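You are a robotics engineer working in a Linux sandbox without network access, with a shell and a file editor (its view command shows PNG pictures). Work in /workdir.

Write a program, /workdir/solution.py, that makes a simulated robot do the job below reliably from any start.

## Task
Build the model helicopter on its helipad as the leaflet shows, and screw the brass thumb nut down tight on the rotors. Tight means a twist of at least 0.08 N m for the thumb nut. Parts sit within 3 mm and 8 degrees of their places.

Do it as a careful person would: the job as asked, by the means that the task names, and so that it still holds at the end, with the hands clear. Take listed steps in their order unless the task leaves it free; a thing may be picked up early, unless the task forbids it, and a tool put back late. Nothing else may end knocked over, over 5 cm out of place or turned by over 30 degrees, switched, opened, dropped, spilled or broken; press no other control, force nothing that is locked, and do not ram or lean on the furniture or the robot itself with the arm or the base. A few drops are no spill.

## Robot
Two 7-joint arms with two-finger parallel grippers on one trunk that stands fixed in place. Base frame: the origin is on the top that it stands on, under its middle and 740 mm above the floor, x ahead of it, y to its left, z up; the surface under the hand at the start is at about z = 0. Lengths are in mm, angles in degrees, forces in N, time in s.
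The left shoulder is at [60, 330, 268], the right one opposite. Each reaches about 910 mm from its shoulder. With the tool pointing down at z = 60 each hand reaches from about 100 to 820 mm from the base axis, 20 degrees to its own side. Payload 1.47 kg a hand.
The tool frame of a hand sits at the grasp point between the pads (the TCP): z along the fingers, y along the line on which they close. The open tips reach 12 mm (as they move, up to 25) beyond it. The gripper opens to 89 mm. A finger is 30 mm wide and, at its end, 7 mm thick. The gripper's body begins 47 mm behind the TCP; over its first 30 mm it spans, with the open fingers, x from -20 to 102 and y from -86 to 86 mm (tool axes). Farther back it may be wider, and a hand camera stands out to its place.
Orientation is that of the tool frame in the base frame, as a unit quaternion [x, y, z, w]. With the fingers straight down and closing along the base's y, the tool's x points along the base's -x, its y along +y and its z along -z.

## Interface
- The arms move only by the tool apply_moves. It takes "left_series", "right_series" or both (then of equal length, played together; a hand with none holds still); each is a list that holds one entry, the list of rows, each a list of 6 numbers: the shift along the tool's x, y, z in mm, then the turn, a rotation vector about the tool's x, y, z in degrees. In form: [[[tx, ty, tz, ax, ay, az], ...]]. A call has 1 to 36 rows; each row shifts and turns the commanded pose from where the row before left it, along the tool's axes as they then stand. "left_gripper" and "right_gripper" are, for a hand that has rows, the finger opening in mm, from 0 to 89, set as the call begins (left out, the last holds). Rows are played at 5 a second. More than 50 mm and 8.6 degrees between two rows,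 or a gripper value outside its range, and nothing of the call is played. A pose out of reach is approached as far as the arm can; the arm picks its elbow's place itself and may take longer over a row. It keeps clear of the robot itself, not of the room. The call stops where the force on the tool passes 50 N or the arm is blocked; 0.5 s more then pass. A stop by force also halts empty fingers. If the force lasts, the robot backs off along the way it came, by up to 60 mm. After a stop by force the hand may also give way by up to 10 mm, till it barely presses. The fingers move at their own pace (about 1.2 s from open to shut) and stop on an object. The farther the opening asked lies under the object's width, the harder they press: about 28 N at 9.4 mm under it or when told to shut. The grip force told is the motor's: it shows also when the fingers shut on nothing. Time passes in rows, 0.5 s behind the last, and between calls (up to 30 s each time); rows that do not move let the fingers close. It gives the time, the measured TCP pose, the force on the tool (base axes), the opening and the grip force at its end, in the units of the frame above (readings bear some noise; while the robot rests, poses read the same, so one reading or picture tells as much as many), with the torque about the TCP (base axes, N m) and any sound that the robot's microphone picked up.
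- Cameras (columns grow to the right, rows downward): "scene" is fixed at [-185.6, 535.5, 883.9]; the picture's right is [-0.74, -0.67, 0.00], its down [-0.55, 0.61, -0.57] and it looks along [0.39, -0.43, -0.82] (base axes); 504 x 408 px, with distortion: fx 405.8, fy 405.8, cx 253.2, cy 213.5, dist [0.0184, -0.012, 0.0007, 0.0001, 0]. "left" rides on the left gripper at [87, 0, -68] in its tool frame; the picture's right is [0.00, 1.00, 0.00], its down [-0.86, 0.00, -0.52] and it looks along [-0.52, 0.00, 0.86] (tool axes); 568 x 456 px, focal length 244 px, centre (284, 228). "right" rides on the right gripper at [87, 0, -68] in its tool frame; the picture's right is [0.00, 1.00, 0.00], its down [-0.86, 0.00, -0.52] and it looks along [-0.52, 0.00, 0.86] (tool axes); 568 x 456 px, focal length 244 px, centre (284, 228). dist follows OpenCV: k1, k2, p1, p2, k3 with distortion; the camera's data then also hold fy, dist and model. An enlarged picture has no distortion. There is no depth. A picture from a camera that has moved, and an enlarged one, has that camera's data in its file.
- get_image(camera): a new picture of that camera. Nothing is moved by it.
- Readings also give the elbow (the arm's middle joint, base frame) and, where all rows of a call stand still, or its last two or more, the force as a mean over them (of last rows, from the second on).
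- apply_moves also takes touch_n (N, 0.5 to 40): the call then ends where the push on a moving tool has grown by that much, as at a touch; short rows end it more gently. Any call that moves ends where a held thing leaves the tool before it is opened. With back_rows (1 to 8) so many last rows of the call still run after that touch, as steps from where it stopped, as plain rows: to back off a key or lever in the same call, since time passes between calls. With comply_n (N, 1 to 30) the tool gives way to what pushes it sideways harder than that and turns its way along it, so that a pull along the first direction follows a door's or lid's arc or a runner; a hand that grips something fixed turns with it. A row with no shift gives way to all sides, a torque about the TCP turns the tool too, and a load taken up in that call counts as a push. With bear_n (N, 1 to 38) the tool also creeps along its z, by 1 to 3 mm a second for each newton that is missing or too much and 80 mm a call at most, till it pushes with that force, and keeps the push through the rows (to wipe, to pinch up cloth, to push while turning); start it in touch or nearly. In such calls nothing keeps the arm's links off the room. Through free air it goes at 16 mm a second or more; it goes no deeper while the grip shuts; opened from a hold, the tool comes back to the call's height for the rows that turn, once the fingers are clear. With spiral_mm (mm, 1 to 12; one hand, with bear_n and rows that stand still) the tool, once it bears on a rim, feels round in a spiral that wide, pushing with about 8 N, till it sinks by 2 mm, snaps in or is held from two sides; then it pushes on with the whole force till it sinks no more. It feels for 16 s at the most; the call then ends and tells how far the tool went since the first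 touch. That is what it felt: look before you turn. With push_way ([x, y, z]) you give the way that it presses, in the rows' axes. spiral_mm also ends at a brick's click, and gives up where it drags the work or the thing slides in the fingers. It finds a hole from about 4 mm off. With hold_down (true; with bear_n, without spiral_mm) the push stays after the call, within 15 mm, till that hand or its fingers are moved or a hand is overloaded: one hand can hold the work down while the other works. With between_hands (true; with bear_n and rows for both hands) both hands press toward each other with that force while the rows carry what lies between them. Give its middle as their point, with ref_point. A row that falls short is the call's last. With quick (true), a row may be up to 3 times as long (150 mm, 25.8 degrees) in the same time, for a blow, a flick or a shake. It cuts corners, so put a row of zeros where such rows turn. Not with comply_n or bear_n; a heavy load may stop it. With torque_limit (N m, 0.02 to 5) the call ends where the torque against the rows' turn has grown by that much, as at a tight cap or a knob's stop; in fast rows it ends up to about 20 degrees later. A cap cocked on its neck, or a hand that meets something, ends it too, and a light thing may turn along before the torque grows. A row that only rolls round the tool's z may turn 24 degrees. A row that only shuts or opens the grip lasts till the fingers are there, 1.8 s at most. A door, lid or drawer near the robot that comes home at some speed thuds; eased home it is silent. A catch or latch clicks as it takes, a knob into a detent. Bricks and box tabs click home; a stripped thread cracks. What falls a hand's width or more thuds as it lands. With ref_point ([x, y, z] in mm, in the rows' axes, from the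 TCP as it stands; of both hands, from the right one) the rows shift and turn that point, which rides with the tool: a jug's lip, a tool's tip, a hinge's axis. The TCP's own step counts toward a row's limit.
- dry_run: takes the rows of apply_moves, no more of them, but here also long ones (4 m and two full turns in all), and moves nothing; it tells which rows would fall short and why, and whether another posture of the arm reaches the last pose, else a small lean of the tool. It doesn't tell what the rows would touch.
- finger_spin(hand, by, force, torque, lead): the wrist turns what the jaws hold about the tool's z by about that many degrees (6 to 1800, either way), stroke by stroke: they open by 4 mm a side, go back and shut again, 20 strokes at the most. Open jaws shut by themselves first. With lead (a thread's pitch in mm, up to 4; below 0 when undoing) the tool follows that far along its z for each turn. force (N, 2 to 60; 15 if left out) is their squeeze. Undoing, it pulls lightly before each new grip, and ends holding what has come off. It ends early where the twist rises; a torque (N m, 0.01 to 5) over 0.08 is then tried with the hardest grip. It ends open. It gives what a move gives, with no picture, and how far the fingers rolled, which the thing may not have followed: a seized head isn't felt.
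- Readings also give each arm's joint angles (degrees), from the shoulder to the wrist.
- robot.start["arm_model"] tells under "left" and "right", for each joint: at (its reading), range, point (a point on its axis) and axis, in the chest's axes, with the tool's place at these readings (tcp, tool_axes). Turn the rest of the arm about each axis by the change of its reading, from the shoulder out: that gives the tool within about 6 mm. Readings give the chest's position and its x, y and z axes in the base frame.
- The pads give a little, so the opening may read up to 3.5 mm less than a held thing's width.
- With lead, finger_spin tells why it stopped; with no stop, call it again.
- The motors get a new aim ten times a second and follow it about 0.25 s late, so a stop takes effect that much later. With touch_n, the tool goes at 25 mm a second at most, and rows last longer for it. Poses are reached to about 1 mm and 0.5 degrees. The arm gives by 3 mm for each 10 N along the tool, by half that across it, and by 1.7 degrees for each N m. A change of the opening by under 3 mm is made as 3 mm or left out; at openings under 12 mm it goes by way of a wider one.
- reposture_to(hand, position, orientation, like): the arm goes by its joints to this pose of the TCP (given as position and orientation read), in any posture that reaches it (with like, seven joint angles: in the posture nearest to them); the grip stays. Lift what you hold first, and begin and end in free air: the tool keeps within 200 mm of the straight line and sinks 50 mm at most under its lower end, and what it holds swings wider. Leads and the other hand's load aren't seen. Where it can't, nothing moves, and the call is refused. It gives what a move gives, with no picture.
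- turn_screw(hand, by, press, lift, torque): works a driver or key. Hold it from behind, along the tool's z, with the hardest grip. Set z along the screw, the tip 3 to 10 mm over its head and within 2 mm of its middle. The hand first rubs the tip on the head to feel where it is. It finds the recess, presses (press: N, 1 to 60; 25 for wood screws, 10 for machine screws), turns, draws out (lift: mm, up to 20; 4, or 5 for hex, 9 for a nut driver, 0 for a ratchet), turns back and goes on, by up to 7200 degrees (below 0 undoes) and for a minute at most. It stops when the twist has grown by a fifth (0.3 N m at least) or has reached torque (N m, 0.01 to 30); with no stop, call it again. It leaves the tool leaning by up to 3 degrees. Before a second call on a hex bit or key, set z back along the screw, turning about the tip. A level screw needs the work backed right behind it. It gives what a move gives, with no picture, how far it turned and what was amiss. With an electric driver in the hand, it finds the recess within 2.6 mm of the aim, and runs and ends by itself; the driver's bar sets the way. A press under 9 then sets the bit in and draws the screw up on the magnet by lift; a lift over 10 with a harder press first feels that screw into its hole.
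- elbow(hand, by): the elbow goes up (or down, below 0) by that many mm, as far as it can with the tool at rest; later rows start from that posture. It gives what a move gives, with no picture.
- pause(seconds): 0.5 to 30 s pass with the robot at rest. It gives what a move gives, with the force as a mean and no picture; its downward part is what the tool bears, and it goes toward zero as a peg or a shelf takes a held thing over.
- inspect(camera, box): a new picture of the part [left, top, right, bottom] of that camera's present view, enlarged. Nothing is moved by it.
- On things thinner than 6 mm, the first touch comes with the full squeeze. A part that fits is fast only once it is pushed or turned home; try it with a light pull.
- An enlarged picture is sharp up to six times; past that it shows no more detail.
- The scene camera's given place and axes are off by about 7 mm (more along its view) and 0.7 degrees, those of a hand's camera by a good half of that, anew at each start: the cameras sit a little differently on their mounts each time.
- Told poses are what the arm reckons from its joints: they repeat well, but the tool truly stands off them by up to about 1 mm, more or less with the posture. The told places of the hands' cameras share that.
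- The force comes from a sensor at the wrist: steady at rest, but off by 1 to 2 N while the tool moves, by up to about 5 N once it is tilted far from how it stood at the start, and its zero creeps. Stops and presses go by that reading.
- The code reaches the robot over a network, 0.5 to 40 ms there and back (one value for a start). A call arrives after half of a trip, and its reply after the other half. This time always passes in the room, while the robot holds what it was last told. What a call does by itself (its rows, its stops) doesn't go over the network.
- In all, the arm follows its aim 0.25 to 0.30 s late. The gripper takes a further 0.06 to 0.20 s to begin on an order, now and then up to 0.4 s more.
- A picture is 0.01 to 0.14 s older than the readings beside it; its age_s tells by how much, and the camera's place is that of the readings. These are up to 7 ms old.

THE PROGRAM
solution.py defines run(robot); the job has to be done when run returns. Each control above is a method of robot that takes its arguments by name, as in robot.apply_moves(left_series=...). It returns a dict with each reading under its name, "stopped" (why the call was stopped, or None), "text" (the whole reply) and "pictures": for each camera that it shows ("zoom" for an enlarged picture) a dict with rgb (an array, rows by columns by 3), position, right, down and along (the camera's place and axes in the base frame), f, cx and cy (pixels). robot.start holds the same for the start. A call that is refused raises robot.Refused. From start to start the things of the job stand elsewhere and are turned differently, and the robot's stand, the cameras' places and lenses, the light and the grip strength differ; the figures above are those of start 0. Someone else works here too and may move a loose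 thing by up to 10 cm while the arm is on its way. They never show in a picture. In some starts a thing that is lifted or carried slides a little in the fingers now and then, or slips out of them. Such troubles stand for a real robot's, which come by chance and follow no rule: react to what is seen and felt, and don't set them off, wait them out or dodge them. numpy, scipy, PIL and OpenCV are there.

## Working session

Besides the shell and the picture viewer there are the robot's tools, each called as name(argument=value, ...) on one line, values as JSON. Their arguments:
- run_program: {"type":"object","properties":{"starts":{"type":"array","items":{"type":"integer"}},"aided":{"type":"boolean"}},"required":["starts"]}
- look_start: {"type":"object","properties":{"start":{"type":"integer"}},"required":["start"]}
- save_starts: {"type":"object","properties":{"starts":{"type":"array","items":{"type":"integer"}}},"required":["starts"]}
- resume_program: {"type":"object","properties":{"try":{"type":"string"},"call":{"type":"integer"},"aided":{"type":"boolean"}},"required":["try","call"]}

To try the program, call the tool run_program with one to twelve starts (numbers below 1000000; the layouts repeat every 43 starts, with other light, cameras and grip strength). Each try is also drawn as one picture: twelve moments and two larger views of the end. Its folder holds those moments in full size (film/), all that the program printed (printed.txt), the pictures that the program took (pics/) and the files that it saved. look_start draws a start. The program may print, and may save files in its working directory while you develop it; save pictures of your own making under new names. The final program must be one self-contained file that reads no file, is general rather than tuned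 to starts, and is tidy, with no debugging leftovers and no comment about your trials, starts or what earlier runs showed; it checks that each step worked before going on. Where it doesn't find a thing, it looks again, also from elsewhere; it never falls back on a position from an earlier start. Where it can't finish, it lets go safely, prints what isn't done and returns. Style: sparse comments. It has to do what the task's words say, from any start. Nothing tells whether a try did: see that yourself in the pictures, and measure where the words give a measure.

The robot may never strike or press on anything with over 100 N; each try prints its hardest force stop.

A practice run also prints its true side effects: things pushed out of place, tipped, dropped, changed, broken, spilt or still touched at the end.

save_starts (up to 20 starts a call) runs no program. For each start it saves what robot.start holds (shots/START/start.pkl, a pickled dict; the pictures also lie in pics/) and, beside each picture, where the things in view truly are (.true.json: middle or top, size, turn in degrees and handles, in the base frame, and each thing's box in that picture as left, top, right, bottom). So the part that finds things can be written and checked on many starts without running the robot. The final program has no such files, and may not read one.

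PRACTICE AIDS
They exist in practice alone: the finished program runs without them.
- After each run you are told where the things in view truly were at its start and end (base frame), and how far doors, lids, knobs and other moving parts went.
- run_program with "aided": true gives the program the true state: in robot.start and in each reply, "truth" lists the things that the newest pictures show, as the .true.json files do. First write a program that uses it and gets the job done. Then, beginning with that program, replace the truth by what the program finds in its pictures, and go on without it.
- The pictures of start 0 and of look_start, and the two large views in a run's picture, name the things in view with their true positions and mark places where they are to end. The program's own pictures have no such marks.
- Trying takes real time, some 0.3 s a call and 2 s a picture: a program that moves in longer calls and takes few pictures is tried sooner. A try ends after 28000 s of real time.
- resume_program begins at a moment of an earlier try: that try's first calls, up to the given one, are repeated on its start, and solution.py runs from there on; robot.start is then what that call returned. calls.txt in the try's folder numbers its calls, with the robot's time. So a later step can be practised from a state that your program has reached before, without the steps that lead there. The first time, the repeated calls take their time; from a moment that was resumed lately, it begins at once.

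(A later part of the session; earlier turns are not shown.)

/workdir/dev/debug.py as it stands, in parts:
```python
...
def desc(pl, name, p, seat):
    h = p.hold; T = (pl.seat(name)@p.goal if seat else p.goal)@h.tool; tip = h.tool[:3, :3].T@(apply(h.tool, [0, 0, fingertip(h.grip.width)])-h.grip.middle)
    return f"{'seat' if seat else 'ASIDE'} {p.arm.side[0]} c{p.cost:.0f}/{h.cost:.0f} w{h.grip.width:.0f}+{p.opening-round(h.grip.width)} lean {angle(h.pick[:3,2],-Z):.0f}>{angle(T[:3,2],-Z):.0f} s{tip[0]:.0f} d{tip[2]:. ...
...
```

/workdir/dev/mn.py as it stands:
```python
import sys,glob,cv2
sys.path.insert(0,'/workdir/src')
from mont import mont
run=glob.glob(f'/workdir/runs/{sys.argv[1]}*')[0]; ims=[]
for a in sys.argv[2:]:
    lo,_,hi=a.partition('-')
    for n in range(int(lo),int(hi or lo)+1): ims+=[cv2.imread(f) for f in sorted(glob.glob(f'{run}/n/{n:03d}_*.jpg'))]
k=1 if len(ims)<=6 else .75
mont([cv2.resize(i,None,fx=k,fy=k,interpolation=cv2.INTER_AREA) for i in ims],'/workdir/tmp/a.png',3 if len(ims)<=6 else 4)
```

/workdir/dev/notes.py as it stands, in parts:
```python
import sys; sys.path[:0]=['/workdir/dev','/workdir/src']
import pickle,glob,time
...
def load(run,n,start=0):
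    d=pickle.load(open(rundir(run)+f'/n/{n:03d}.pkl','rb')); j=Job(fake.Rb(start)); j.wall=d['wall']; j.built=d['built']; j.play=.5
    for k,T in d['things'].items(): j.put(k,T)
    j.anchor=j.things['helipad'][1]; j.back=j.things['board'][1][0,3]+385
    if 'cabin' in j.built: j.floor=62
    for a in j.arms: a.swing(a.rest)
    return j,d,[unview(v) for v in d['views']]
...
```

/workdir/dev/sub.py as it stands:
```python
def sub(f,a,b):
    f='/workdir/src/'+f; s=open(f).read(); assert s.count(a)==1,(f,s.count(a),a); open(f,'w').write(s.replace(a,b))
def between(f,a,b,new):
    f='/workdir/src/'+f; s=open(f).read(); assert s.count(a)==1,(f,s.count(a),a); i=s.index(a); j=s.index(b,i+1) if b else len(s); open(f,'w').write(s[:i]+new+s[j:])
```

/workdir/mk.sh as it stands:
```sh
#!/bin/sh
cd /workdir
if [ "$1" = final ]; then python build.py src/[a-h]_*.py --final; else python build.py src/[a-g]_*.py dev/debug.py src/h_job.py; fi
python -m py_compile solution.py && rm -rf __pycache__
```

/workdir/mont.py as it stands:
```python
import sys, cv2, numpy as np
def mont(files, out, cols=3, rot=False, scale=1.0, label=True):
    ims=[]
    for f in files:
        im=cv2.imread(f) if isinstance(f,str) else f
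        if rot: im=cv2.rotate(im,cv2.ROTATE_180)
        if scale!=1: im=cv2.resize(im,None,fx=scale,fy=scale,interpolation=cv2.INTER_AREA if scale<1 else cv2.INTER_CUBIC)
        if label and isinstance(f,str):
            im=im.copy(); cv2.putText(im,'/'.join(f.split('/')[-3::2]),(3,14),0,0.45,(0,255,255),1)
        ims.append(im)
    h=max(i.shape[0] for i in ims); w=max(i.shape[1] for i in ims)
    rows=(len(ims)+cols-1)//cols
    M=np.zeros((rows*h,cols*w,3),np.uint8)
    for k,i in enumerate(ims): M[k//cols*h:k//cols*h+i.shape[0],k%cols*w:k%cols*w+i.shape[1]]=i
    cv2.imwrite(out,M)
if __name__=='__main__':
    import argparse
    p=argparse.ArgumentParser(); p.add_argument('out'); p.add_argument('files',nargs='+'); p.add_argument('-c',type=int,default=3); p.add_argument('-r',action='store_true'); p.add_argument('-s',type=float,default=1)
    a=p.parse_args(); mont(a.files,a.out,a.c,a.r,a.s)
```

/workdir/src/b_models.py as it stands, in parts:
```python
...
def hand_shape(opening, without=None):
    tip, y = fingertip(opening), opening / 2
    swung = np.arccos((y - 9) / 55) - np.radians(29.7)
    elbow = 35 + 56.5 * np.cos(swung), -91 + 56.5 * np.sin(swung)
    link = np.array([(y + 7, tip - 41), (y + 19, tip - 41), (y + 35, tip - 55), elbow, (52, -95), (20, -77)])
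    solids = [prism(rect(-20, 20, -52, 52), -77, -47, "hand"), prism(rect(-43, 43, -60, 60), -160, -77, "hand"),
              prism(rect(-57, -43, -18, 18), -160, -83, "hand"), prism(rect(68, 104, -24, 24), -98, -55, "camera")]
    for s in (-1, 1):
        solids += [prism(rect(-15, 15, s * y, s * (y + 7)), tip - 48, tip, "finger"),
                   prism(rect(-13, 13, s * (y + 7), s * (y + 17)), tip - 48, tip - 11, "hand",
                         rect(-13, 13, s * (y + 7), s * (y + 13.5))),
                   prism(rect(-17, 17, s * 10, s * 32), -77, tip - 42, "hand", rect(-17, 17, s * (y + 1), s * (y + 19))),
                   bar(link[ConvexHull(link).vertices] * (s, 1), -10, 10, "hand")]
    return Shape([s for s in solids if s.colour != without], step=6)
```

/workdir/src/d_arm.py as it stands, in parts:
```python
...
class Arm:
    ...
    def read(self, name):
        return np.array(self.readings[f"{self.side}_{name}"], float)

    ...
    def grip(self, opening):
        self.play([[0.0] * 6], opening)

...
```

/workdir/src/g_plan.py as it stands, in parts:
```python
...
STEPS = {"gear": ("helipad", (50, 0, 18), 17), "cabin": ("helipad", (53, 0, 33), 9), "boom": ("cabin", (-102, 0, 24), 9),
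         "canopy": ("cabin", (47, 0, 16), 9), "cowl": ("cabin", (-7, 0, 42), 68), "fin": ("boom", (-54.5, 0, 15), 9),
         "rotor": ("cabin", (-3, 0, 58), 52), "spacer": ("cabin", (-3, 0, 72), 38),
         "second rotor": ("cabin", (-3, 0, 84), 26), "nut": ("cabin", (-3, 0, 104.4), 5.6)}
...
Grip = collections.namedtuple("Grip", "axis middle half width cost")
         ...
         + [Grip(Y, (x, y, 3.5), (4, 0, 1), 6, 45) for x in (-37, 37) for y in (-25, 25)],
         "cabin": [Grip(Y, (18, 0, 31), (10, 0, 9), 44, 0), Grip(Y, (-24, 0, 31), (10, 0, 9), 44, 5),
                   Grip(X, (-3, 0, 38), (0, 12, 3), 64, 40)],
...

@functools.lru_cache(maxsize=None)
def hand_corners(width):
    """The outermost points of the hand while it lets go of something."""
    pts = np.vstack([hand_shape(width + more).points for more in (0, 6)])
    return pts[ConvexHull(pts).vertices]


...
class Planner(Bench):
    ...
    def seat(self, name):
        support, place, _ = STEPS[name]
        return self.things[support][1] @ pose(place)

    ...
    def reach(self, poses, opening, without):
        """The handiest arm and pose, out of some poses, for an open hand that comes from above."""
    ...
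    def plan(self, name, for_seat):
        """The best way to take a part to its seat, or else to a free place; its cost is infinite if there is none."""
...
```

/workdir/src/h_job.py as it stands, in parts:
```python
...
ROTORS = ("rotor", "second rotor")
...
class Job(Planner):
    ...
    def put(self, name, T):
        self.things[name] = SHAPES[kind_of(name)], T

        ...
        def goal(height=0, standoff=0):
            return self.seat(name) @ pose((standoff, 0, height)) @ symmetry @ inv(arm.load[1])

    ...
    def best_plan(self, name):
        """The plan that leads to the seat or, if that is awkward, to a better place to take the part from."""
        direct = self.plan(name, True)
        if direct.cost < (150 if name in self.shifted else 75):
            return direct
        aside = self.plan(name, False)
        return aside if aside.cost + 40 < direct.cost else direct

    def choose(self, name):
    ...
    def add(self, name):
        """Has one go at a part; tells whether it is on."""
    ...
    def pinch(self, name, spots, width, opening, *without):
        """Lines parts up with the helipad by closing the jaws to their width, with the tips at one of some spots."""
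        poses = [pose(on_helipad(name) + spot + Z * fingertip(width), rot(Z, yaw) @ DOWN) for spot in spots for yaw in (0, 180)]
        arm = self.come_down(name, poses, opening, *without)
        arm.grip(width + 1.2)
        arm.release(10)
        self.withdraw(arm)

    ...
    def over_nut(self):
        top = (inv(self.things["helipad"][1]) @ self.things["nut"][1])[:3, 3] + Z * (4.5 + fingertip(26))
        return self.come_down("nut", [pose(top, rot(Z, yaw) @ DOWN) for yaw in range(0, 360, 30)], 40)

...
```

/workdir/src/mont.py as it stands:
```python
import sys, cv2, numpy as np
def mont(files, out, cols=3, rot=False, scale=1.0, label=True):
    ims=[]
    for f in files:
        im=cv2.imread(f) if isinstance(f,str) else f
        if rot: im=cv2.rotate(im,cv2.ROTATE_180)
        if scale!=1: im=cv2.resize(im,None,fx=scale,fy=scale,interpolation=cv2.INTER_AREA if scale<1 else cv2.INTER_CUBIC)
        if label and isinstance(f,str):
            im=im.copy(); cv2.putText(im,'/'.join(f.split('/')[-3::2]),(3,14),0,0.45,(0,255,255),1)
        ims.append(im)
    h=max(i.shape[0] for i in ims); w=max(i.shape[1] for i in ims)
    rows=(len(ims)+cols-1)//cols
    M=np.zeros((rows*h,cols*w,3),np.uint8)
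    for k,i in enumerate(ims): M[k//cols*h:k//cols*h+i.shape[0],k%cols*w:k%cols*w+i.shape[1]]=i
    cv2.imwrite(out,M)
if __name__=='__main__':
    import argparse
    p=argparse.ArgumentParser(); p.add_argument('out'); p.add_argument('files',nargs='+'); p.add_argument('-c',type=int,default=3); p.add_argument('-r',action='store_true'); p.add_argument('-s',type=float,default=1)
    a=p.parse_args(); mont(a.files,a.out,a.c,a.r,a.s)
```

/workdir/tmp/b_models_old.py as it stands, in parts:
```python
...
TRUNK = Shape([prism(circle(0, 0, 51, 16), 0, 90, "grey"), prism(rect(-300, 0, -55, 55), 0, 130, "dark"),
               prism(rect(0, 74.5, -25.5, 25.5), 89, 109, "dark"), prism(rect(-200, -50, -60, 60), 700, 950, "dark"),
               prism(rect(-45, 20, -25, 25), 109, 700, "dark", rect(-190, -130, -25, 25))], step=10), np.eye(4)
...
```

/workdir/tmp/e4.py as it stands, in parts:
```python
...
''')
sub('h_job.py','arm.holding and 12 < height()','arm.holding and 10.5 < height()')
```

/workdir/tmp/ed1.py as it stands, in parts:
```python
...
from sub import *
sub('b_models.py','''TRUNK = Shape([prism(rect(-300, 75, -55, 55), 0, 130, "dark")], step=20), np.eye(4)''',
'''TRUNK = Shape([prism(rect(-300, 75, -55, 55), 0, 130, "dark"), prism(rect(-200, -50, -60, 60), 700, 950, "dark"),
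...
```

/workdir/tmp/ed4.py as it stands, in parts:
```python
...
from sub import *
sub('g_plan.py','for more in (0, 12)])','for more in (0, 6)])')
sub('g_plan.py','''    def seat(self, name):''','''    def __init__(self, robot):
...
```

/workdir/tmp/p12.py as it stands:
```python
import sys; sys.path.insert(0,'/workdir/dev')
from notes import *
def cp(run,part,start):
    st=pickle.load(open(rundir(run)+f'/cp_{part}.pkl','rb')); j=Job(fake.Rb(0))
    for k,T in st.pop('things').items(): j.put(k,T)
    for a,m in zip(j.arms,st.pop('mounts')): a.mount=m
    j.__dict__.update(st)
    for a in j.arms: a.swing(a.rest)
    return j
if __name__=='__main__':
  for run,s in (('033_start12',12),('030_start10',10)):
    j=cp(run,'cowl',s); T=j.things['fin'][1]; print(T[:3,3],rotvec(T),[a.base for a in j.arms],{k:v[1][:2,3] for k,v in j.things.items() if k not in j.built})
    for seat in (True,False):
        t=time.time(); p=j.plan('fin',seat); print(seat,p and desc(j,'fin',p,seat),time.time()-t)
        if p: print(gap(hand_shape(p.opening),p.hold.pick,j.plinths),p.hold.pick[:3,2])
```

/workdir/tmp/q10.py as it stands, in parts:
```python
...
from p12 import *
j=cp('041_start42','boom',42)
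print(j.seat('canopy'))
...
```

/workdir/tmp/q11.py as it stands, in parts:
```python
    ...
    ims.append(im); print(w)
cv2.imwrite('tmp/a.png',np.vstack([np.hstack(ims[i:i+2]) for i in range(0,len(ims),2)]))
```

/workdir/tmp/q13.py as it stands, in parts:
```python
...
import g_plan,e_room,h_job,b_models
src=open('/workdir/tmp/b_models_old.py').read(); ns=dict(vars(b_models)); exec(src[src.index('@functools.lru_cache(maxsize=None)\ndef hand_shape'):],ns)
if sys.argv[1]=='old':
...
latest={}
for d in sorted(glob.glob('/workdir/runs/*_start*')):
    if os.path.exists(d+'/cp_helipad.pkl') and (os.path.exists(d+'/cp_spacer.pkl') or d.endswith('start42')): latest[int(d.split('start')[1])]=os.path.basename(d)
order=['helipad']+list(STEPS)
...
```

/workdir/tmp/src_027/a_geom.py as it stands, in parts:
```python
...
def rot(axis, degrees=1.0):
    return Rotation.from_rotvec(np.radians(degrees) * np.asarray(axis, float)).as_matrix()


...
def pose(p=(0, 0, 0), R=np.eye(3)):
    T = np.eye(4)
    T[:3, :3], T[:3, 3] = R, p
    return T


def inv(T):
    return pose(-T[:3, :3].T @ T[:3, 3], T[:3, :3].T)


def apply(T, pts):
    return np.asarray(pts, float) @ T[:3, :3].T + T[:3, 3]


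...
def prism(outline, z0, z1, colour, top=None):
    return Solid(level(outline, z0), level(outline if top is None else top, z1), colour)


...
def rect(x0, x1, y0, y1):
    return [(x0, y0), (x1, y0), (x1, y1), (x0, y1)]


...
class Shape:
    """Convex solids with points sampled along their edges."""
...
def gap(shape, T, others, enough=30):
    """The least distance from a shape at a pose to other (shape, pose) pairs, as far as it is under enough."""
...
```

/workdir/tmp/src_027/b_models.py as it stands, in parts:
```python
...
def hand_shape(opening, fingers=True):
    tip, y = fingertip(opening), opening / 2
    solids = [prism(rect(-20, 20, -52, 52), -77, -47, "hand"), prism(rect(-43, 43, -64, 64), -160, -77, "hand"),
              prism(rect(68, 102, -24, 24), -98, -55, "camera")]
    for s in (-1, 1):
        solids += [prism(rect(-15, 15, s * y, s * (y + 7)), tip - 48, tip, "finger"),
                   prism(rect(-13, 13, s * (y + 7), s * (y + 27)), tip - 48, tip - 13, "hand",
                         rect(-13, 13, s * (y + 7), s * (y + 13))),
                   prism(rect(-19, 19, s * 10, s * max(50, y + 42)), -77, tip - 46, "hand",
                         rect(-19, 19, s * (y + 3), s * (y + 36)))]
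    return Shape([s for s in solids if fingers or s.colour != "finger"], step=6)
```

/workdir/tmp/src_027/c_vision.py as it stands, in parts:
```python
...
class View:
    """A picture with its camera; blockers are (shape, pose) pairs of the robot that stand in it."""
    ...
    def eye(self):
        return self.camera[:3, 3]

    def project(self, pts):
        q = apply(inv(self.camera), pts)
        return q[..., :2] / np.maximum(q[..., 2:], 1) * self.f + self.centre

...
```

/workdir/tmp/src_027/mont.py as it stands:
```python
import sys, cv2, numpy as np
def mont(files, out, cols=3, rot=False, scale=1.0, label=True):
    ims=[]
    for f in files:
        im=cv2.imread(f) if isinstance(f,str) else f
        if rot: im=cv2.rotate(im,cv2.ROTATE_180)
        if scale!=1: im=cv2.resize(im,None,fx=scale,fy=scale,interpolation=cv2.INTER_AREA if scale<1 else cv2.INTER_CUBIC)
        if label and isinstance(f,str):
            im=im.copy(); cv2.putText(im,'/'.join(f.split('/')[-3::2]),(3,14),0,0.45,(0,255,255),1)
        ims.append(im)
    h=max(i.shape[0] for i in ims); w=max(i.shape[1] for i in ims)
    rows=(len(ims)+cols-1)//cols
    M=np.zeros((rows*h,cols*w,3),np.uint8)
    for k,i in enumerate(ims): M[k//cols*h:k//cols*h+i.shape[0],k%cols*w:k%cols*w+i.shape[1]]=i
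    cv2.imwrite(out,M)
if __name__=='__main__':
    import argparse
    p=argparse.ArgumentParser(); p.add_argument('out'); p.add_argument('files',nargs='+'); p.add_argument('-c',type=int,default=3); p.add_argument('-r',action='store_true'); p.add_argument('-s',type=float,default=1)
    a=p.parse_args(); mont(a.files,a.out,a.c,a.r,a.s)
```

```bash
cd /workdir && cat > tmp/q14.py <<'EOF'
import sys,json,glob; sys.path[:0]=['/workdir/dev']
from notes import *
ims=[]; seen=set()
for f in sorted(glob.glob('runs/0[34]*_start*/pics/*_zoom.json'),reverse=True):
    run=f.split('/')[1]; s=run.split('start')[1]
    if s in seen: continue
    d=json.load(open(f)); 
    v=View(dict(d,rgb=np.zeros((456,568,3),np.uint8)))
    for side in (1,-1):
        c=np.array([60,330*side,0.])
        pts=c+np.array([(0,0,0),(84,0,0),(0,0,130),(60,0,130)])
        u=v.project(pts); ok=np.all((u>30)&(u<v.size-30),1)&(apply(inv(v.camera),pts)[:,2]>20)
        if not ok.all() or np.linalg.norm((v.eye-c)[:2])<200 or v.f>600 or v.eye[2]<200: continue
        seen.add(s); im=cv2.imread(f[:-5]+'.png')
        for r,z in ((84,0),(84,122),(64,122),(64,200)):
            p=v.project(c+np.array([(r*np.cos(a),r*np.sin(a),z) for a in np.linspace(-3.2,3.2,40)])); cv2.polylines(im,[(p*16).astype(np.int32)],False,(255,0,0) if r>70 else (0,0,255),1,cv2.LINE_AA,4)
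        cv2.putText(im,s,(3,15),0,0.5,(255,255,255)); ims.append(im); break
    if len(ims)>=4: break
print(len(ims))
cv2.imwrite('tmp/a.png',np.vstack([np.hstack(ims[i:i+2]) for i in range(0,4,2)]))
EOF
python tmp/q14.py
```

```text
4
```

View /workdir/tmp/a.png

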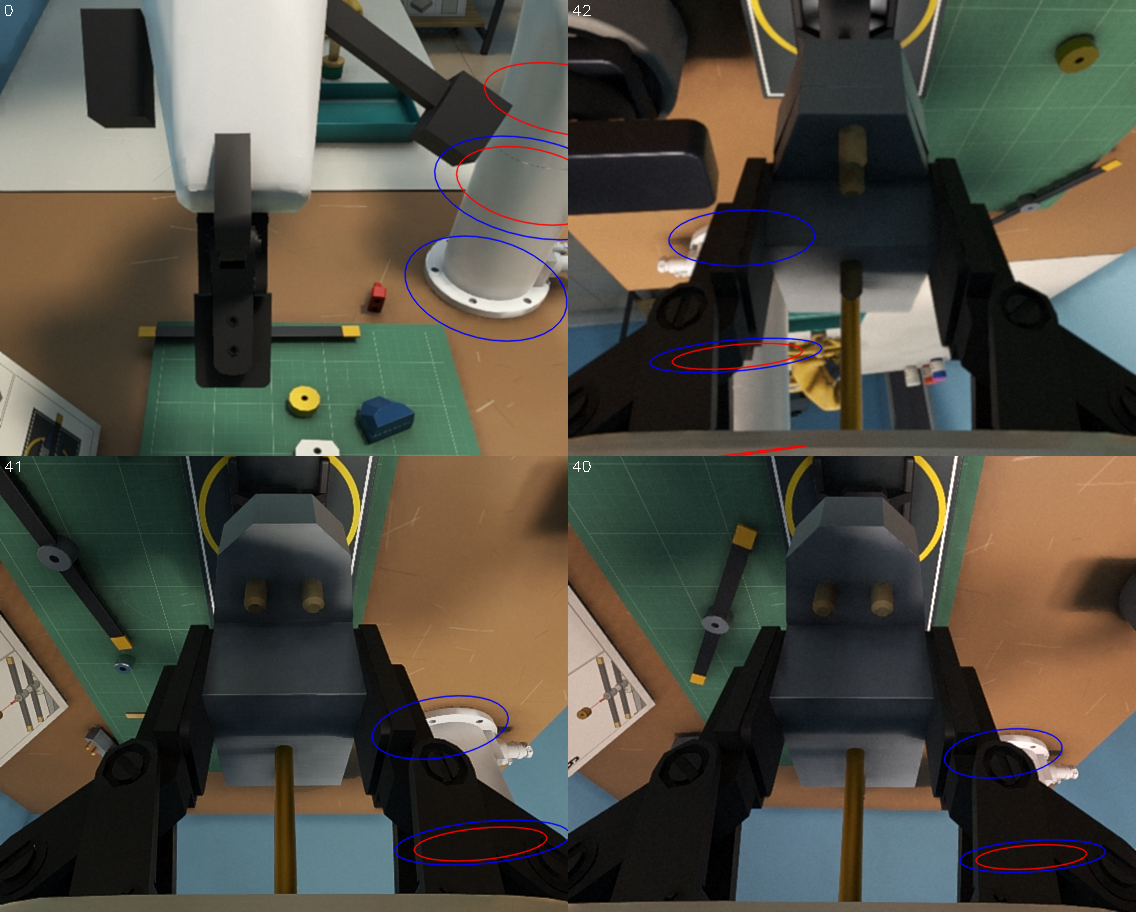

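```bash
cd /workdir && cat > tmp/q15.py <<'EOF'
import sys,os,re; sys.path[:0]=['/workdir/dev','/workdir/tmp']
from p12 import *
import g_plan,e_room,h_job,b_models
src=open('/workdir/tmp/b_models_old.py').read(); ns=dict(vars(b_models)); exec(src[src.index('@functools.lru_cache(maxsize=None)\ndef hand_shape'):],ns)
new,old=b_models.hand_shape,ns['hand_shape']
for m in (g_plan,e_room,h_job): m.hand_shape=old
latest={}
for d in sorted(glob.glob('/workdir/runs/*_start*')):
    if os.path.exists(d+'/cp_helipad.pkl') and (os.path.exists(d+'/cp_spacer.pkl') or d.endswith('start42')): latest[int(d.split('start')[1])]=os.path.basename(d)
order=['helipad']+list(STEPS)
for s,b in [(12,'gear'),(14,'canopy'),(20,'gear'),(20,'fin'),(32,'rotor'),(35,'fin')]:
    j=cp(latest[s],order[order.index(b)-1],s); p=j.best_plan(b)
    obs=dict({k:v for k,v in j.things.items() if k!=b},pl=j.plinths[0],pr=j.plinths[1],trunk=TRUNK)
    for what,T,o in (('pick',p.hold.pick,p.opening),('seat',j.seat(b)@p.goal@p.hold.tool,round(p.hold.grip.width)+9)):
        out=[]
        for k,ob in obs.items():
            g=[gap(h(o,'finger'),T,[ob],15) for h in (old,new)]
            if min(g)<12 and abs(g[0]-g[1])>1: out.append((k,np.round(g,1),int(np.argmin([gap(Shape([x],step=6),T,[ob],15) for x in new(o,'finger').solids]))))
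        print(s,b,what,o,out)
for m in (g_plan,e_room,h_job): m.hand_shape=new
j=cp(latest[42],'boom',42); j.put('canopy',pose((313,-120,8),rot(Z,-60))); p=j.plan('canopy',True); print(desc(j,'canopy',p,True) if p.hold else p)
EOF
python tmp/q15.py; grep -l "would fall short" runs/0[34]*/log.txt | head; grep -h "^dry" runs/0[234]*/log.txt | cut -c1-400 | head -5
```

```text
12 gear pick 72 [('pl', array([ 9.8, -1.4]), 2)]
12 gear seat 65 []
14 canopy pick 58 [('pr', array([ 6. , -4.8]), 2)]
14 canopy seat 51 []
20 gear pick 72 [('pl', array([ 6.8, -4.2]), 2)]
20 gear seat 65 []
20 fin pick 46 [('board', array([13.4, 11.3]), 7), ('pr', array([ 5.2, -5.1]), 2)]
20 fin seat 39 []
32 rotor pick 38 [('cabin', array([11.8,  3.1]), 6), ('cowl', array([14.1,  6.5]), 6)]
32 rotor seat 31 [('cabin', array([12.1,  8.2]), 8)]
35 fin pick 30 [('pr', array([13. , -0.5]), 2)]
35 fin seat 23 []
seat l c96/51 w42+16 lean 20>21 s0 d-0.7 at [ 313. -120.    8.]
runs/034_start12/log.txt
runs/035_start12/log.txt
dry left hand would fall short: row 2 (row 2: the arm would meet the robot's body; short by 26.0 mm and 0.0 degrees; no clear posture reaches the last pose from here)
dry right hand would fall short: row 2 (row 2: the arm would meet the robot's body; short by 15.0 mm and 0.0 degrees; no clear posture reaches the last pose from here)
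dry right hand would fall short: row 2 (row 2: the arm would meet the robot's body; short by 7.0 mm and 0.0 degrees; no clear posture reaches the last pose from here; it does with the tool turned by [10.0, 23.0, -16.0] degrees about the base axes)
dry right hand would fall short: row 2 (row 2: the arm would meet the robot's body; short by 10.0 mm and 0.0 degrees; no clear posture reaches the last pose from here; it does with the tool turned by [2.0, -15.0, 0.0] degrees about the base axes)
dry right hand would fall short: row 2 (row 2: the arm would meet the robot's body; short by 15.0 mm and 0.0 degrees; no clear posture reaches the last pose from here; it does with the tool turned by [12.0, -9.0, -4.0] degrees about the base axes)
```

```bash
cd /workdir && python - <<'EOF'
import sys; sys.path.insert(0,'dev')
from sub import *
sub('b_models.py','''              prism(rect(-57, -43, -18, 18), -160, -83, "hand"), prism(rect(68, 104, -24, 24), -98, -55, "camera")]''','''              prism(rect(68, 102, -24, 24), -98, -55, "camera")]''')
sub('b_models.py','rect(-43, 43, -60, 60)','rect(-43, 43, -64, 64)')
sub('h_job.py','''        aside = self.plan(name, False)
        return aside if aside.cost + 40 < direct.cost else direct
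''','''        aside, lying = self.plan(name, False), self.things[name][1]
        self.put(name, pose(self.spots[0]))
        afterwards = self.plan(name, True)
        self.put(name, lying)
        return aside if aside.cost + max(40, afterwards.cost + 10) < direct.cost else direct
''')
EOF
cat > tmp/q16.py <<'EOF'
import sys,os,re; sys.path[:0]=['/workdir/dev','/workdir/tmp']
from p12 import *
j=cp('041_start42','boom',42)
for b in list(STEPS)[3:]:
    p=j.best_plan(b); print(b,desc(j,b,p,p.for_seat) if p.hold else p)
    j.put(b,j.seat(b)); j.built.append(b)
j.come_down=lambda name,poses,opening,*without: print(name,(lambda r:(r[0].side,r[1][:3,3],r[1][:3,0]))(j.reach([j.things["helipad"][1] @ T for T in poses], opening, (name, *without))))
j.over_nut()
for a in (('fin',[(3,.9,2)],14,32),(ROTORS[0], [(-60, 0, 1), (60, 0, 1)], 12.8, 50, ROTORS[1])):
    try: j.pinch(*a)
    except AttributeError: pass
EOF
python tmp/q16.py; OMP_NUM_THREADS=1 python tmp/q13.py new
```

```text
canopy seat l c101/51 w42+16 lean 20>21 s0 d-0.7 at [ 168.35 -153.08    8.  ]
cowl seat r c13/2 w34+16 lean 0>6 s0 d6.0 at [416.7  -29.32   8.01]
fin seat l c68/44 w6+16 lean 30>30 s-0 d9.7 at [ 181.02 -237.16    8.  ]
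rotor seat r c13/2 w22+16 lean 0>6 s0 d6.0 at [310.98 147.5    8.01]
spacer ASIDE l c65/4 w16+16 lean 8>37 s0 d1.5 at [437.13 242.22   6.97]
second rotor seat r c5/2 w22+16 lean 0>6 s0 d6.0 at [ 378.07 -237.77    8.01]
nut seat r c2/1 w26+16 lean 0>6 s0 d4.5 at [306.23  -6.84   8.01]
nut ('right', array([124.47,  43.84, 172.53]), array([-0.99, -0.1 , -0.11]))
fin ('left', array([118.  , 194.13, 104.57]), array([ 0.1, -1. ,  0. ]))
rotor ('left', array([135.62, -15.57, 123.27]), array([ 0.1, -1. ,  0. ]))
12 gear seat r c41/20 w56+16 lean 0>0 s0 d1.5 at [160.49 2
12 canopy ASIDE r c80/16 w42+16 lean 10>10 s0 d3.0 at [ 191.
14 canopy seat l c32/1 w42+16 lean 0>0 s0 d4.5 at [ 192.78 -
18 spacer ASIDE r c106/41 w16+10 lean 30>41 s-11 d0.7 at [ 5
20 gear seat r c64/36 w56+16 lean 0>0 s4 d1.5 at [158.43 2
20 cabin seat r c64/58 w44+16 lean 48>10 s-0 d11.2 at [ 124
20 fin seat l c103/69 w30+16 lean 10>10 s11 d4.5 at [ 132
20 rotor ASIDE l c142/54 w22+16 lean 50>69 s11 d2.2 at [337
20 spacer ASIDE l c84/26 w16+6 lean 33>49 s8 d1.5 at [533.83
32 rotor seat r c34/2 w22+16 lean 0>0 s0 d6.0 at [389.85 -2
38 spacer ASIDE l c80/11 w16+16 lean 10>19 s8 d3.0 at [ 491.
31 canopy seat l c37/22 w42+16 lean 10>0 s4 d4.5 at [ 361.43
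35 fin seat l c22/1 w14+16 lean 0>0 s0 d4.5 at [ 197.69 -
42 canopy seat l c101/51 w42+16 lean 20>21 s0 d-0.7 at [ 168
```

```bash
cd /workdir && cat > tmp/q17.py <<'EOF'
import re,glob,collections
cnt=collections.defaultdict(list)
for d in sorted(glob.glob('runs/0[34]*_start*')):
    if int(d[5:8])<34: continue
    try: L=open(d+'/log.txt').read()
    except: continue
    for blk in re.split(r'^== ',L,flags=re.M)[1:]:
        head=blk.split('\n')[0]
        if ' seat ' not in head: continue
        name=head.split(' seat ')[0]; tries=re.findall(r'^ try (\d)',blk,re.M)
        if not tries: continue
        cnt[name].append(int(tries[-1]))
        if int(tries[-1])>0: print(d[5:],head[:52],'last try',tries[-1], 'lower',re.findall(r'lower (\S+)',blk))
for k,v in cnt.items(): print(k,len(v),collections.Counter(v))
EOF
python tmp/q17.py; awk '/^== cabin/,/^== boom/' runs/041_start37/log.txt | cut -c1-190 | head -60
```

```text
037_start12 cabin seat l c22/15 w44+16 lean 10>10 s-0 d11.2 at [ last try 1 lower ['8.8', '0.5']
037_start15 cabin seat l c22/15 w44+16 lean 10>10 s-0 d11.2 at [ last try 1 lower ['8.7', '0.6']
037_start16 cabin seat r c29/10 w44+16 lean 10>13 s-0 d11.2 at [ last try 7 lower ['8.2', '8.6', '8.4', '9.3', '9.5', '10.1', '10.4', '10.6']
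037_start16 boom seat l c16/2 w22+16 lean 2>4 s0 d6.0 at [432.3  last try 2 lower ['7.0', '7.6', '0.0']
037_start18 fin seat l c45/24 w6+16 lean 10>10 s-0 d8.2 at [ 228 last try 2 lower ['7.1', '8.0', '-0.4']
037_start19 boom seat l c11/2 w22+16 lean 0>0 s0 d6.0 at [391.1  last try 3 lower ['7.8', '9.3', '9.0', '0.4']
037_start20 boom seat l c12/2 w22+16 lean 2>0 s0 d6.0 at [371.8  last try 2 lower ['7.7', '7.4', '0.4']
037_start20 second rotor seat r c10/2 w22+16 lean 0>0 s0 d6.0 at last try 1 lower ['26.4', '12.4']
038_start22 gear seat r c10/1 w54+16 lean 0>0 s0 d4.5 at [301.4  last try 1 lower ['16.8', '0.4']
038_start22 cabin seat l c22/19 w44+16 lean 15>10 s-0 d11.2 at [ last try 1 lower ['8.9', '0.6']
038_start22 cowl seat r c16/2 w34+16 lean 0>0 s0 d6.0 at [ 348.  last try 1 lower ['67.4', '54.4']
038_start22 fin seat l c15/1 w14+16 lean 0>0 s0 d4.5 at [ 204.5  last try 2 lower ['7.3', '7.2', '-0.5']
038_start22 nut seat l c2/2 w26+16 lean 3>1 s0 d4.5 at [190.6 -3 last try 7 lower ['9.5', '9.1', '9.4', '9.1', '9.2', '9.0', '9.1']
038_start23 fin seat l c69/24 w6+16 lean 10>9 s-0 d8.2 at [ 194. last try 2 lower ['6.7', '8.3', '-0.6']
038_start24 boom seat l c9/2 w22+16 lean 0>2 s0 d6.0 at [461.6 2 last try 5 lower ['8.9', '7.4', '8.8', '8.4', '9.0', '0.4']
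038_start24 cowl seat r c11/2 w34+16 lean 0>2 s0 d6.0 at [ 455.3 last try 4 lower ['67.6', '67.9', '67.7', '67.9', '-0.0']
038_start24 fin seat l c38/24 w6+16 lean 10>9 s-0 d8.2 at [ 212. last try 2 lower ['6.8', '8.0', '-1.3']
038_start24 rotor seat r c8/2 w22+16 lean 0>2 s0 d6.0 at [472.2  last try 2 lower ['51.4', '50.9', '-0.6']
038_start24 spacer seat l c4/1 w16+16 lean 0>1 s0 d4.5 at [398.4 last try 7 lower ['39.3', '39.5', '39.5', '39.4', '39.5', '39.1', '39.4', '39.2']
038_start24 spacer seat r c9/1 w16+16 lean 0>1 s0 d4.5 at [305.  last try 7 lower ['38.4', '38.8', '38.8', '38.8', '38.9', '38.5', '38.7', '38.6']
038_start24 spacer seat r c9/1 w16+16 lean 0>2 s0 d4.5 at [304.9 last try 7 lower ['38.4', '38.7', '38.8', '38.3', '38.5', '38.2', '38.1', '38.0']
038_start24 spacer seat r c9/1 w16+16 lean 0>2 s0 d4.5 at [305.  last try 7 lower ['38.8', '38.7', '38.8', '38.8', '38.6', '38.7', '38.7', '38.7']
038_start24 spacer seat r c9/1 w16+16 lean 0>2 s0 d4.5 at [304.9 last try 7 lower ['37.8', '38.2', '37.9', '37.9', '37.9', '38.0', '37.6', '37.8']
038_start24 spacer seat r c9/1 w16+16 lean 0>2 s0 d4.5 at [305.3 last try 7 lower ['37.9', '37.9', '38.1', '37.6', '37.8', '37.7', '37.8', '37.8']
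038_start24 spacer seat r c9/1 w16+16 lean 0>2 s0 d4.5 at [305.1 last try 7 lower ['38.0', '38.0', '38.1', '38.2', '38.0', '38.0', '37.9', '-0.1']
038_start25 rotor seat r c6/2 w22+16 lean 0>1 s0 d6.0 at [ 387.8 last try 2 lower ['51.2', '51.4', '37.5']
038_start25 nut seat r c11/1 w26+16 lean 0>1 s0 d4.5 at [432.6 - last try 1 lower ['4.7', '0.4']
038_start26 cowl seat r c9/2 w34+16 lean 0>1 s0 d6.0 at [ 394.8  last try 1 lower ['67.5', '-0.3']
038_start26 second rotor seat r c10/2 w22+16 lean 0>1 s0 d6.0 at last try 1 lower ['25.8', '12.5']
038_start26 nut seat r c9/1 w26+16 lean 0>1 s0 d4.5 at [261.4 -8 last try 2 lower ['5.2', '5.4', '-0.3']
039_start22 canopy seat l c16/1 w42+16 lean 0>0 s0 d4.5 at [ 254 last try 3 lower ['7.1', '6.7', '6.8', '0.7']
039_start24 gear seat r c11/1 w54+16 lean 0>2 s0 d4.5 at [237.8  last try 1 lower ['16.3', '0.3']
039_start24 rotor seat r c8/2 w22+16 lean 0>1 s0 d6.0 at [472.4  last try 2 lower ['50.7', '51.0', '37.8']
039_start28 gear seat r c9/1 w54+16 lean 0>0 s0 d4.5 at [235.8 1 last try 1 lower ['17.0', '0.2']
039_start28 cabin seat r c29/10 w44+16 lean 10>10 s-0 d11.2 at [ last try 2 lower ['9.0', '9.0', '0.7']
039_start28 second rotor seat r c10/2 w22+16 lean 0>0 s0 d6.0 at last try 2 lower ['25.7', '25.7', '-0.3']
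039_start28 nut seat r c9/1 w26+16 lean 0>1 s0 d4.5 at [412.  -3 last try 1 lower ['5.7', '-0.1']
039_start29 nut seat r c7/1 w26+16 lean 0>0 s0 d4.5 at [ 409.7 - last try 2 lower ['5.4', '5.3', '-0.2']
039_start30 cabin seat l c35/22 w44+16 lean 19>10 s-0 d11.2 at [ last try 3 lower ['10.1', '11.1', '11.2', '1.2']
039_start30 fin seat l c40/24 w6+16 lean 10>10 s-0 d8.2 at [ 195 last try 3 lower ['9.8', '8.6', '10.0', '1.9', '1.8', '1.9', '1.9', '1.7']
040_start31 boom seat l c21/4 w22+16 lean 5>0 s0 d6.0 at [415.1  last try 2 lower ['7.3', '7.0', '-0.6']
040_start31 spacer seat l c37/19 w16+16 lean 10>10 s-11 d4.5 at  last try 1 lower ['39.0', '25.3']
040_start32 second rotor seat r c8/2 w22+16 lean 0>0 s0 d6.0 at  last try 1 lower ['25.7', '-0.1']
040_start34 rotor seat r c5/2 w22+16 lean 0>0 s0 d6.0 at [ 405.3 last try 1 lower ['52.0', '38.0']
040_start35 cabin seat l c24/15 w44+16 lean 10>10 s-0 d11.2 at [ last try 3 lower ['8.9', '9.7', '10.9', '0.7']
040_start35 boom seat l c10/2 w22+16 lean 0>0 s0 d6.0 at [393.4  last try 1 lower ['6.6', '0.3']
040_start35 rotor seat l c9/2 w22+16 lean 0>0 s0 d6.0 at [402.7  last try 1 lower ['51.5', '-0.2']
040_start35 nut seat r c27/12 w26+16 lean 10>10 s-4 d4.5 at [ 30 last try 1 lower ['5.9', '0.0']
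040_start36 fin seat r c51/33 w6+16 lean 20>20 s0 d9.0 at [ 241. last try 2 lower ['7.1', '7.3', '-0.8']
040_start36 rotor seat r c4/2 w22+16 lean 0>0 s0 d6.0 at [350.2  last try 2 lower ['51.3', '51.3', '-1.0']
041_start37 cabin seat l c18/15 w44+16 lean 10>10 s-0 d11.2 at [ last try 7 lower ['9.6', '9.3', '10.9', '10.0', '9.7', '10.0', '10.7', '10.5']
041_start37 boom seat l c27/19 w22+16 lean 13>0 s0 d3.0 at [417. last try 3 lower ['7.4', '8.2', '8.7', '0.4']
041_start38 cabin seat l c20/15 w44+16 lean 10>10 s-0 d11.2 at [ last try 3 lower ['9.2', '9.4', '10.5', '0.7']
041_start38 fin seat l c52/32 w6+16 lean 10>10 s-0 d5.3 at [ 263 last try 1 lower ['8.7', '-0.1']
041_start39 boom seat r c19/2 w22+16 lean 0>0 s0 d6.0 at [293.7  last try 1 lower ['8.3', '0.7']
041_start40 boom seat l c10/2 w22+16 lean 0>0 s0 d6.0 at [447.5  last try 2 lower ['7.2', '6.7', '-0.2']
gear 30 Counter({0: 27, 1: 3})
cabin 32 Counter({0: 23, 1: 3, 3: 3, 7: 2, 2: 1})
boom 30 Counter({0: 21, 2: 4, 3: 2, 1: 2, 5: 1})
canopy 29 Counter({0: 28, 3: 1})
cowl 29 Counter({0: 26, 1: 2, 4: 1})
fin 29 Counter({0: 22, 2: 5, 3: 1, 1: 1})
rotor 29 Counter({0: 23, 2: 4, 1: 2})
spacer 35 Counter({0: 27, 7: 7, 1: 1})
second rotor 29 Counter({0: 25, 1: 3, 2: 1})
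nut 30 Counter({0: 24, 1: 3, 2: 2, 7: 1})
== cabin seat l c18/15 w44+16 lean 10>10 s-0 d11.2 at [326.3 228.5   8. ] 140.6
#11 follow cabin s0.84 c0.58 n489 d[1. 0. 0.] r[ 0.  0. -0.]
#12 follow cabin s0.79 c0.51 n447 d[ 0.1 -0.   0. ] r[-0.  -0.   0.1]
grip cabin [ 0.6 -0.2 -1.2] 43.9 44
#13 gripped cabin s0.82 c0.47 n338 d[-0.2 -0.1  0.6] r[0.  0.1 0. ]
#14 SLID 0.69 cabin s0.87 c0.35 n335 d[-0.4  0.  -0.6] r[ 0.   1.8 -0.1]
#15 pad  s0.87 c0.00 n412 d[-0.  -0.6  0.8] r[ 0.3  0.  -0.2]
#16 held cabin s0.85 c0.29 n336 d[-0.  0.  0.] r[-0.1  0.   0.1]
#17 pad  s0.89 c0.00 n675 [0.88, 0.91] d[ 0.2 -0.2 -0.1] r[-0.   0.1 -0. ]
 try 0 [ 0.4 -0.5  0. ] None
  lower 9.6 [ 0.   0.3 -0.9] [-0.4  0.3] stopped in row 3
#18 held cabin s0.86 c0.29 n335 d[0. 0. 0.] r[ 0.  -0.1 -0. ]
#19 pad  s0.90 c0.00 n934 [0.88, 0.92, 0.92] d[-0.1  0.1  0.1] r[ 0.  0. -0.]
 try 1 [ 0.   0.4 -0. ] None
  lower 9.3 [ 0.2  0.5 -0.5] [ 0.1 -0.2] stopped in row 3
 try 2 [ 0.2  0.7 -0. ] None
  lower 10.9 [-0.3 -0.1  0.3] [ 0.  -1.3] stopped in row 3
 try 3 [ 0.3 -1.1  0. ] None
  lower 10.0 [ 0.2 -1.8 -0.9] [-0.1  0.9] stopped in row 3
 try 4 [-0.1 -0.4 -0. ] None
  lower 9.7 [-0.5 -0.1 -0.2] [-0.5  0.4] stopped in row 3
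 try 5 [ 0.  -0.2  0. ] None
  lower 10.0 [ 0.2 -0.1 -0.5] [ 0.5 -0.3] stopped in row 3
 try 6 [ 0.2 -0.1 -0. ] None
  lower 10.7 [0.1 0.  0.6] [ 0.2 -0.5] stopped in row 3
 try 7 [ 0.2 -1.   0. ] None
  lower 10.5 [-0.6 -0.5  0.3] [-0.   1.3] stopped in row 3
!! the cabin doesn't go on
#20 examine 1.14 cabin s0.88 c0.71 n1311 [0.86, 0.9] at [ 423.3 -156.4   63. ] tilt 0
== cabin seat r c16/10 w44+16 lean 10>10 s-0 d11.2 at [ 423.3 -156.4    8. ] 234.9
#21 follow cabin s0.91 c0.81 n541 d[-0.1  0.5  0. ] r[-0.   0.   0.2]
#22 follow cabin s0.88 c0.80 n489 d[-0.1 -0.5  0. ] r[-0.  0.  0.]
grip cabin [-0.6  0.2 -0.5] 43.9 44
#23 gripped cabin s0.85 c0.73 n294 d[-0.1  0.7  0. ] r[0.2 0.2 0.1]
#24 held cabin s0.84 c0.61 n294 d[ 0.1 -0.1  0. ] r[-0.1 -0.2 -0.1]
#25 pad  s0.72 c0.00 n172 d[-0.2  0.4 -0.2] r[-0.  -0.3  0.2]
#26 held cabin s0.86 c0.61 n293 d[ 0. -0.  0.] r[-0.1 -0.   0.1]
#27 pad  s0.79 c0.00 n460 [0.72, 0.83] d[-0.   0.   0.1] r[-0.1  0.   0. ]
 try 0 [0.  0.2 0. ] None
  lower 0.3 [0.2 0.2 1. ] [-0.1  0. ] stopped in row 6
#28 pad  s0.79 c0.00 n406 d[-0.3  0.2 -0.1] r[ 0.  0. -0.]
#29 sits 1.16 cabin s0.87 c0.77 n529 d[ 0.4 -0.1  0.5] r[-0.1  0.4 -0.1]
checkpoint cabin 276.6 cpu 33
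#30 examine 1.09 boom s0.92 c0.59 n762 [0.93, 0.9] at [419.4 321.8  21.7] tilt 13
== boom seat l c27/19 w22+16 lean 13>0 s0 d3.0 at [417.1 320.5  10. ] 286.6
```

```bash
cd /workdir && for d in runs/03[7-9]_start* runs/04[01]_start*; do awk -v d=${d#runs/} '/^== cabin seat/{p=1; printf "%s %s %s %s | ", d,$4,$5,$8} /^== boom/{p=0} p&&/gripped/{printf "%s | ", substr($0,index($0,"d["))} p&&/SLID/{printf "SLID %s | ",substr($0,index($0,"d["))} p&&/lower/{printf "%s ",$2} END{print ""}' $d/log.txt; done | sed 's/  */ /g' | cut -c1-210; python dev/mn.py 041_start37 13 14 23 24
```

```text
037_start12 l c22/15 10>10 | d[-0.8 -0. 0.7] r[-0. 0.2 -0.3] | 8.8 0.5 
037_start15 l c22/15 10>10 | d[-0.1 0.5 0.2] r[-0.5 -0. -0.1] | 8.7 0.6 
037_start16 r c29/10 10>13 | d[0. 0.4 0. ] r[0.1 0.2 0. ] | SLID d[ 0. 0. -1.2] r[-0.1 -3.3 -0.1] | 8.2 8.6 8.4 9.3 9.5 10.1 10.4 10.6 037_start16 l c18/10 10>12 | d[0. 0.2 0.8] r[0.3 0.1 0.1] | 0.5 
037_start18 l c21/10 10>10 | d[-0.4 0.2 0.4] r[0.1 0.3 0. ] | 1.1 
037_start19 r c33/15 10>10 | d[0.2 0.5 0.2] r[-0.1 -0. 0. ] | 0.4 
037_start20 l c38/21 17>20 | d[-0. -0.4 -0.2] r[ 0.1 -0.1 -0.1] | 0.7 
038_start21 l c29/15 10>10 | d[ 0.3 -0.3 -0.3] r[-0. 0.6 -0.4] | 0.6 
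038_start22 l c22/19 15>10 | d[-0.2 0.5 0.1] r[-0.4 0. -0.1] | SLID d[-0. 0.1 -1.5] r[ 0.1 2.7 -0. ] | 8.9 0.6 
038_start23 r c22/10 10>9 | d[0.3 0.6 0.8] r[-0.3 -0.2 0.3] | 0.2 
038_start24 l c19/10 10>9 | d[-0.3 -0.1 1.1] r[ 0. -0.4 0.1] | SLID d[-0.6 -0. -0.7] r[ 0. 3.5 -0.3] | 0.5 
038_start25 l c20/10 10>9 | d[-0.5 0.4 0.6] r[ 0.1 -0. -0.2] | 0.6 
038_start26 r c20/10 10>10 | d[-0.4 0.3 0.7] r[-0.3 0.2 -0.2] | 0.4 
039_start22 l c22/19 15>10 | d[ 0.3 0.6 -0.1] r[-0.1 0.1 0. ] | 0.6 
039_start24 l c19/10 10>9 | d[-0.9 0. 0.8] r[-0.1 -0.1 0.1] | 0.5 
039_start27 l c24/10 10>10 | d[0.1 0.1 0.5] r[0. 0.1 0.3] | 0.8 
039_start28 r c29/10 10>10 | d[0.1 0.7 0.7] r[0.1 0.4 0.4] | 9.0 9.0 0.7 
039_start29 r c26/15 10>10 | d[0.2 0.3 0.4] r[-0.3 -0.2 -0.1] | SLID d[-0.9 -0.1 -1. ] r[0.1 3.4 0.1] | 0.7 
039_start30 l c35/22 19>10 | d[-0.7 -0.1 -0.8] r[-0.1 0.7 -0.3] | 10.1 11.1 11.2 1.2 
040_start31 l c14/10 9>10 | d[-0.8 0.3 1.2] r[0.1 0.9 0.5] | 1.0 
040_start32 l c24/10 10>10 | d[0.1 0.2 0.8] r[0.2 0.1 0.1] | 0.7 
040_start33 r c21/10 10>9 | d[-0.4 0.5 0.3] r[0.2 0. 0.1] | 040_start33 r c21/10 10>9 | d[-0.3 0.5 0.5] r[ 0.2 -0. 0.3] | 040_start33 r c21/10 10>9 | d[-0.3 0.5 0.3] r[0.2 0.1 0.1] | 0.3 
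040_start34 r c30/10 10>10 | d[-0.1 0.2 0.8] r[ 0.2 -0. 0.2] | 0.6 
040_start35 l c24/15 10>10 | d[-0.4 0.1 0.2] r[ 0. 0. -0.] | SLID d[-1.6 0. -1. ] r[ 0.2 8.5 -0. ] | SLID d[ 1.5 -0.1 -1.8] r[-0.2 -1.9 -0.2] | 8.9 9.7 10.9 0.7 
040_start36 r c17/10 10>10 | d[-0.8 0.2 1. ] r[-0. -0.1 -0.1] | 0.4 
041_start37 l c18/15 10>10 | d[-0.2 -0.1 0.6] r[0. 0.1 0. ] | SLID d[-0.4 0. -0.6] r[ 0. 1.8 -0.1] | 9.6 9.3 10.9 10.0 9.7 10.0 10.7 10.5 041_start37 r c16/10 10>10 | d[-0.1 0.7 0. ] r[0.2 0.2 0.1] | 0.3 
041_start38 l c20/15 10>10 | d[-0.5 0.2 0.6] r[-0.3 0.3 0. ] | 9.2 9.4 10.5 0.7 
041_start39 r c17/10 10>10 | d[-0.1 -0.1 0.1] r[ 0.5 -0.2 -0.1] | 0.6 
041_start40 l c16/10 10>10 | d[-0.4 -0. 0.9] r[-0.1 0.4 -0.1] | 0.7 
041_start41 l c22/10 10>10 | d[-0.4 -0.4 0.6] r[-0.1 0. -0.7] | 1.1 
041_start42 r c66/41 20>21 | d[-0. -0.1 0.6] r[ 0.2 -0.2 -0.2] | SLID d[-2.1 -0.2 0.9] r[-0.3 0.7 -0.2] | 0.7 
```

View /workdir/tmp/a.png

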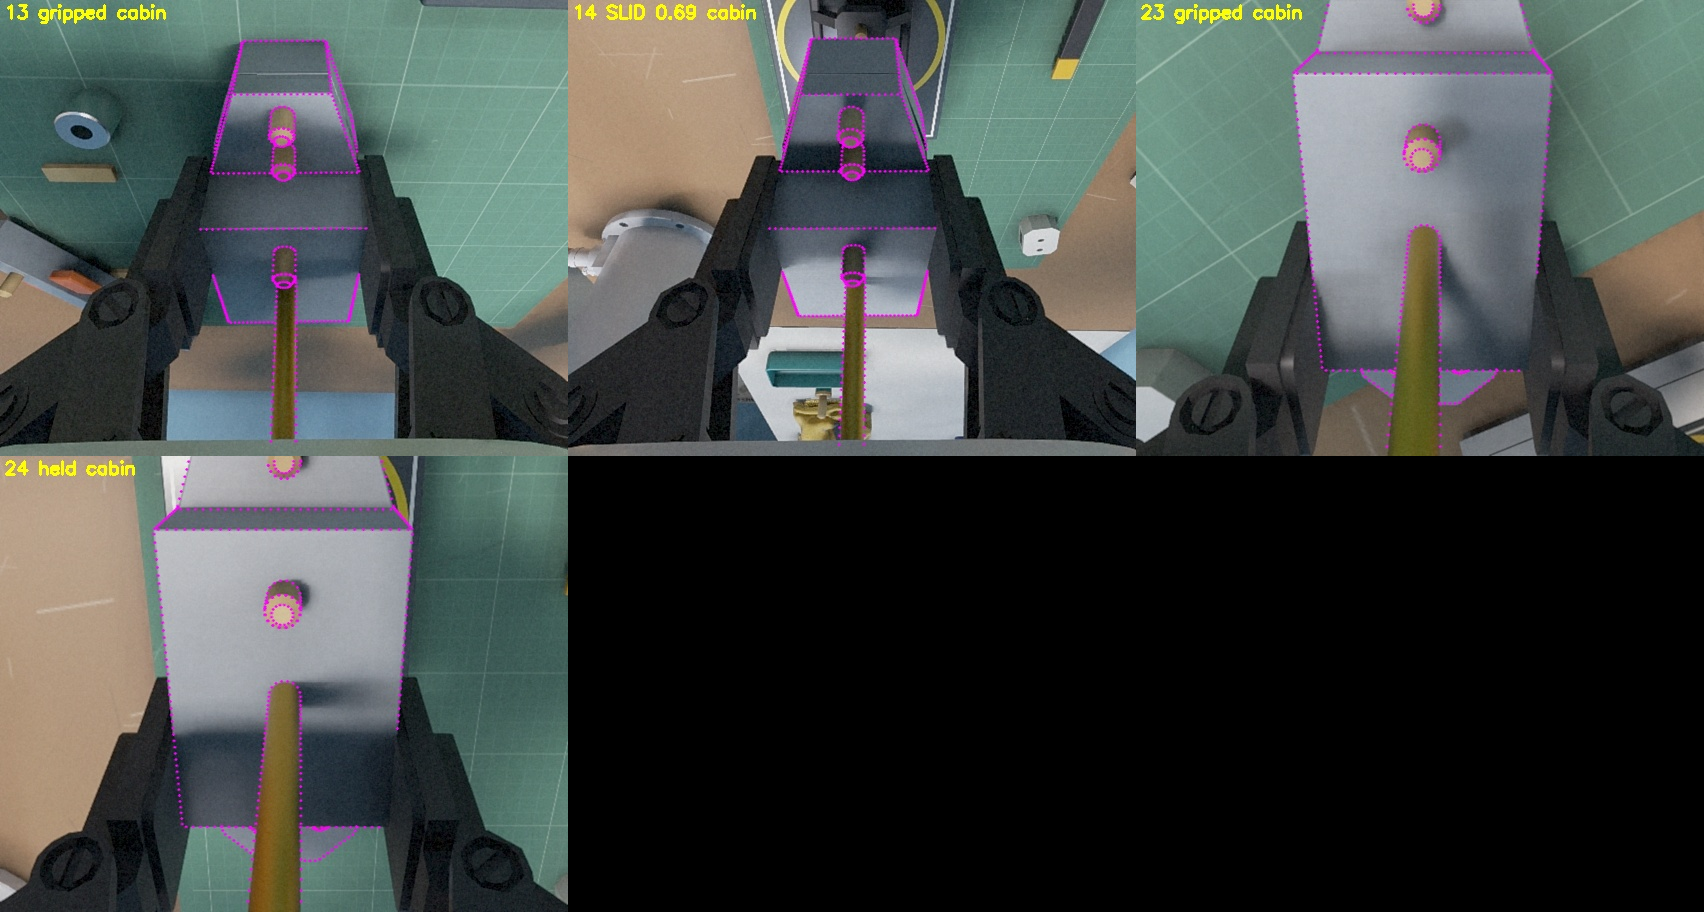

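```bash
cd /workdir && python - <<'EOF'
import sys; sys.path.insert(0,'dev')
from sub import *
sub('g_plan.py','Grip(Y, (-24, 0, 31), (10, 0, 9), 44, 5)','Grip(Y, (-24, 0, 31), (10, 0, 9), 44, 22)')
EOF
./mk.sh; cat dev/debug.py | sed -n '/def restore/,/def report/p'
```

```text
def restore(job):
    if job.arms[0].readings["clock"] < 1: return False
    state = pickle.load(open(open("/workdir/dev/resume.txt").read().strip(), "rb"))
    for k, T in state.pop("things").items(): job.put(k, T)
    for a, m in zip(job.arms, state.pop("mounts")): a.mount = m
    job.__dict__.update(state); return True
def report(job):
```

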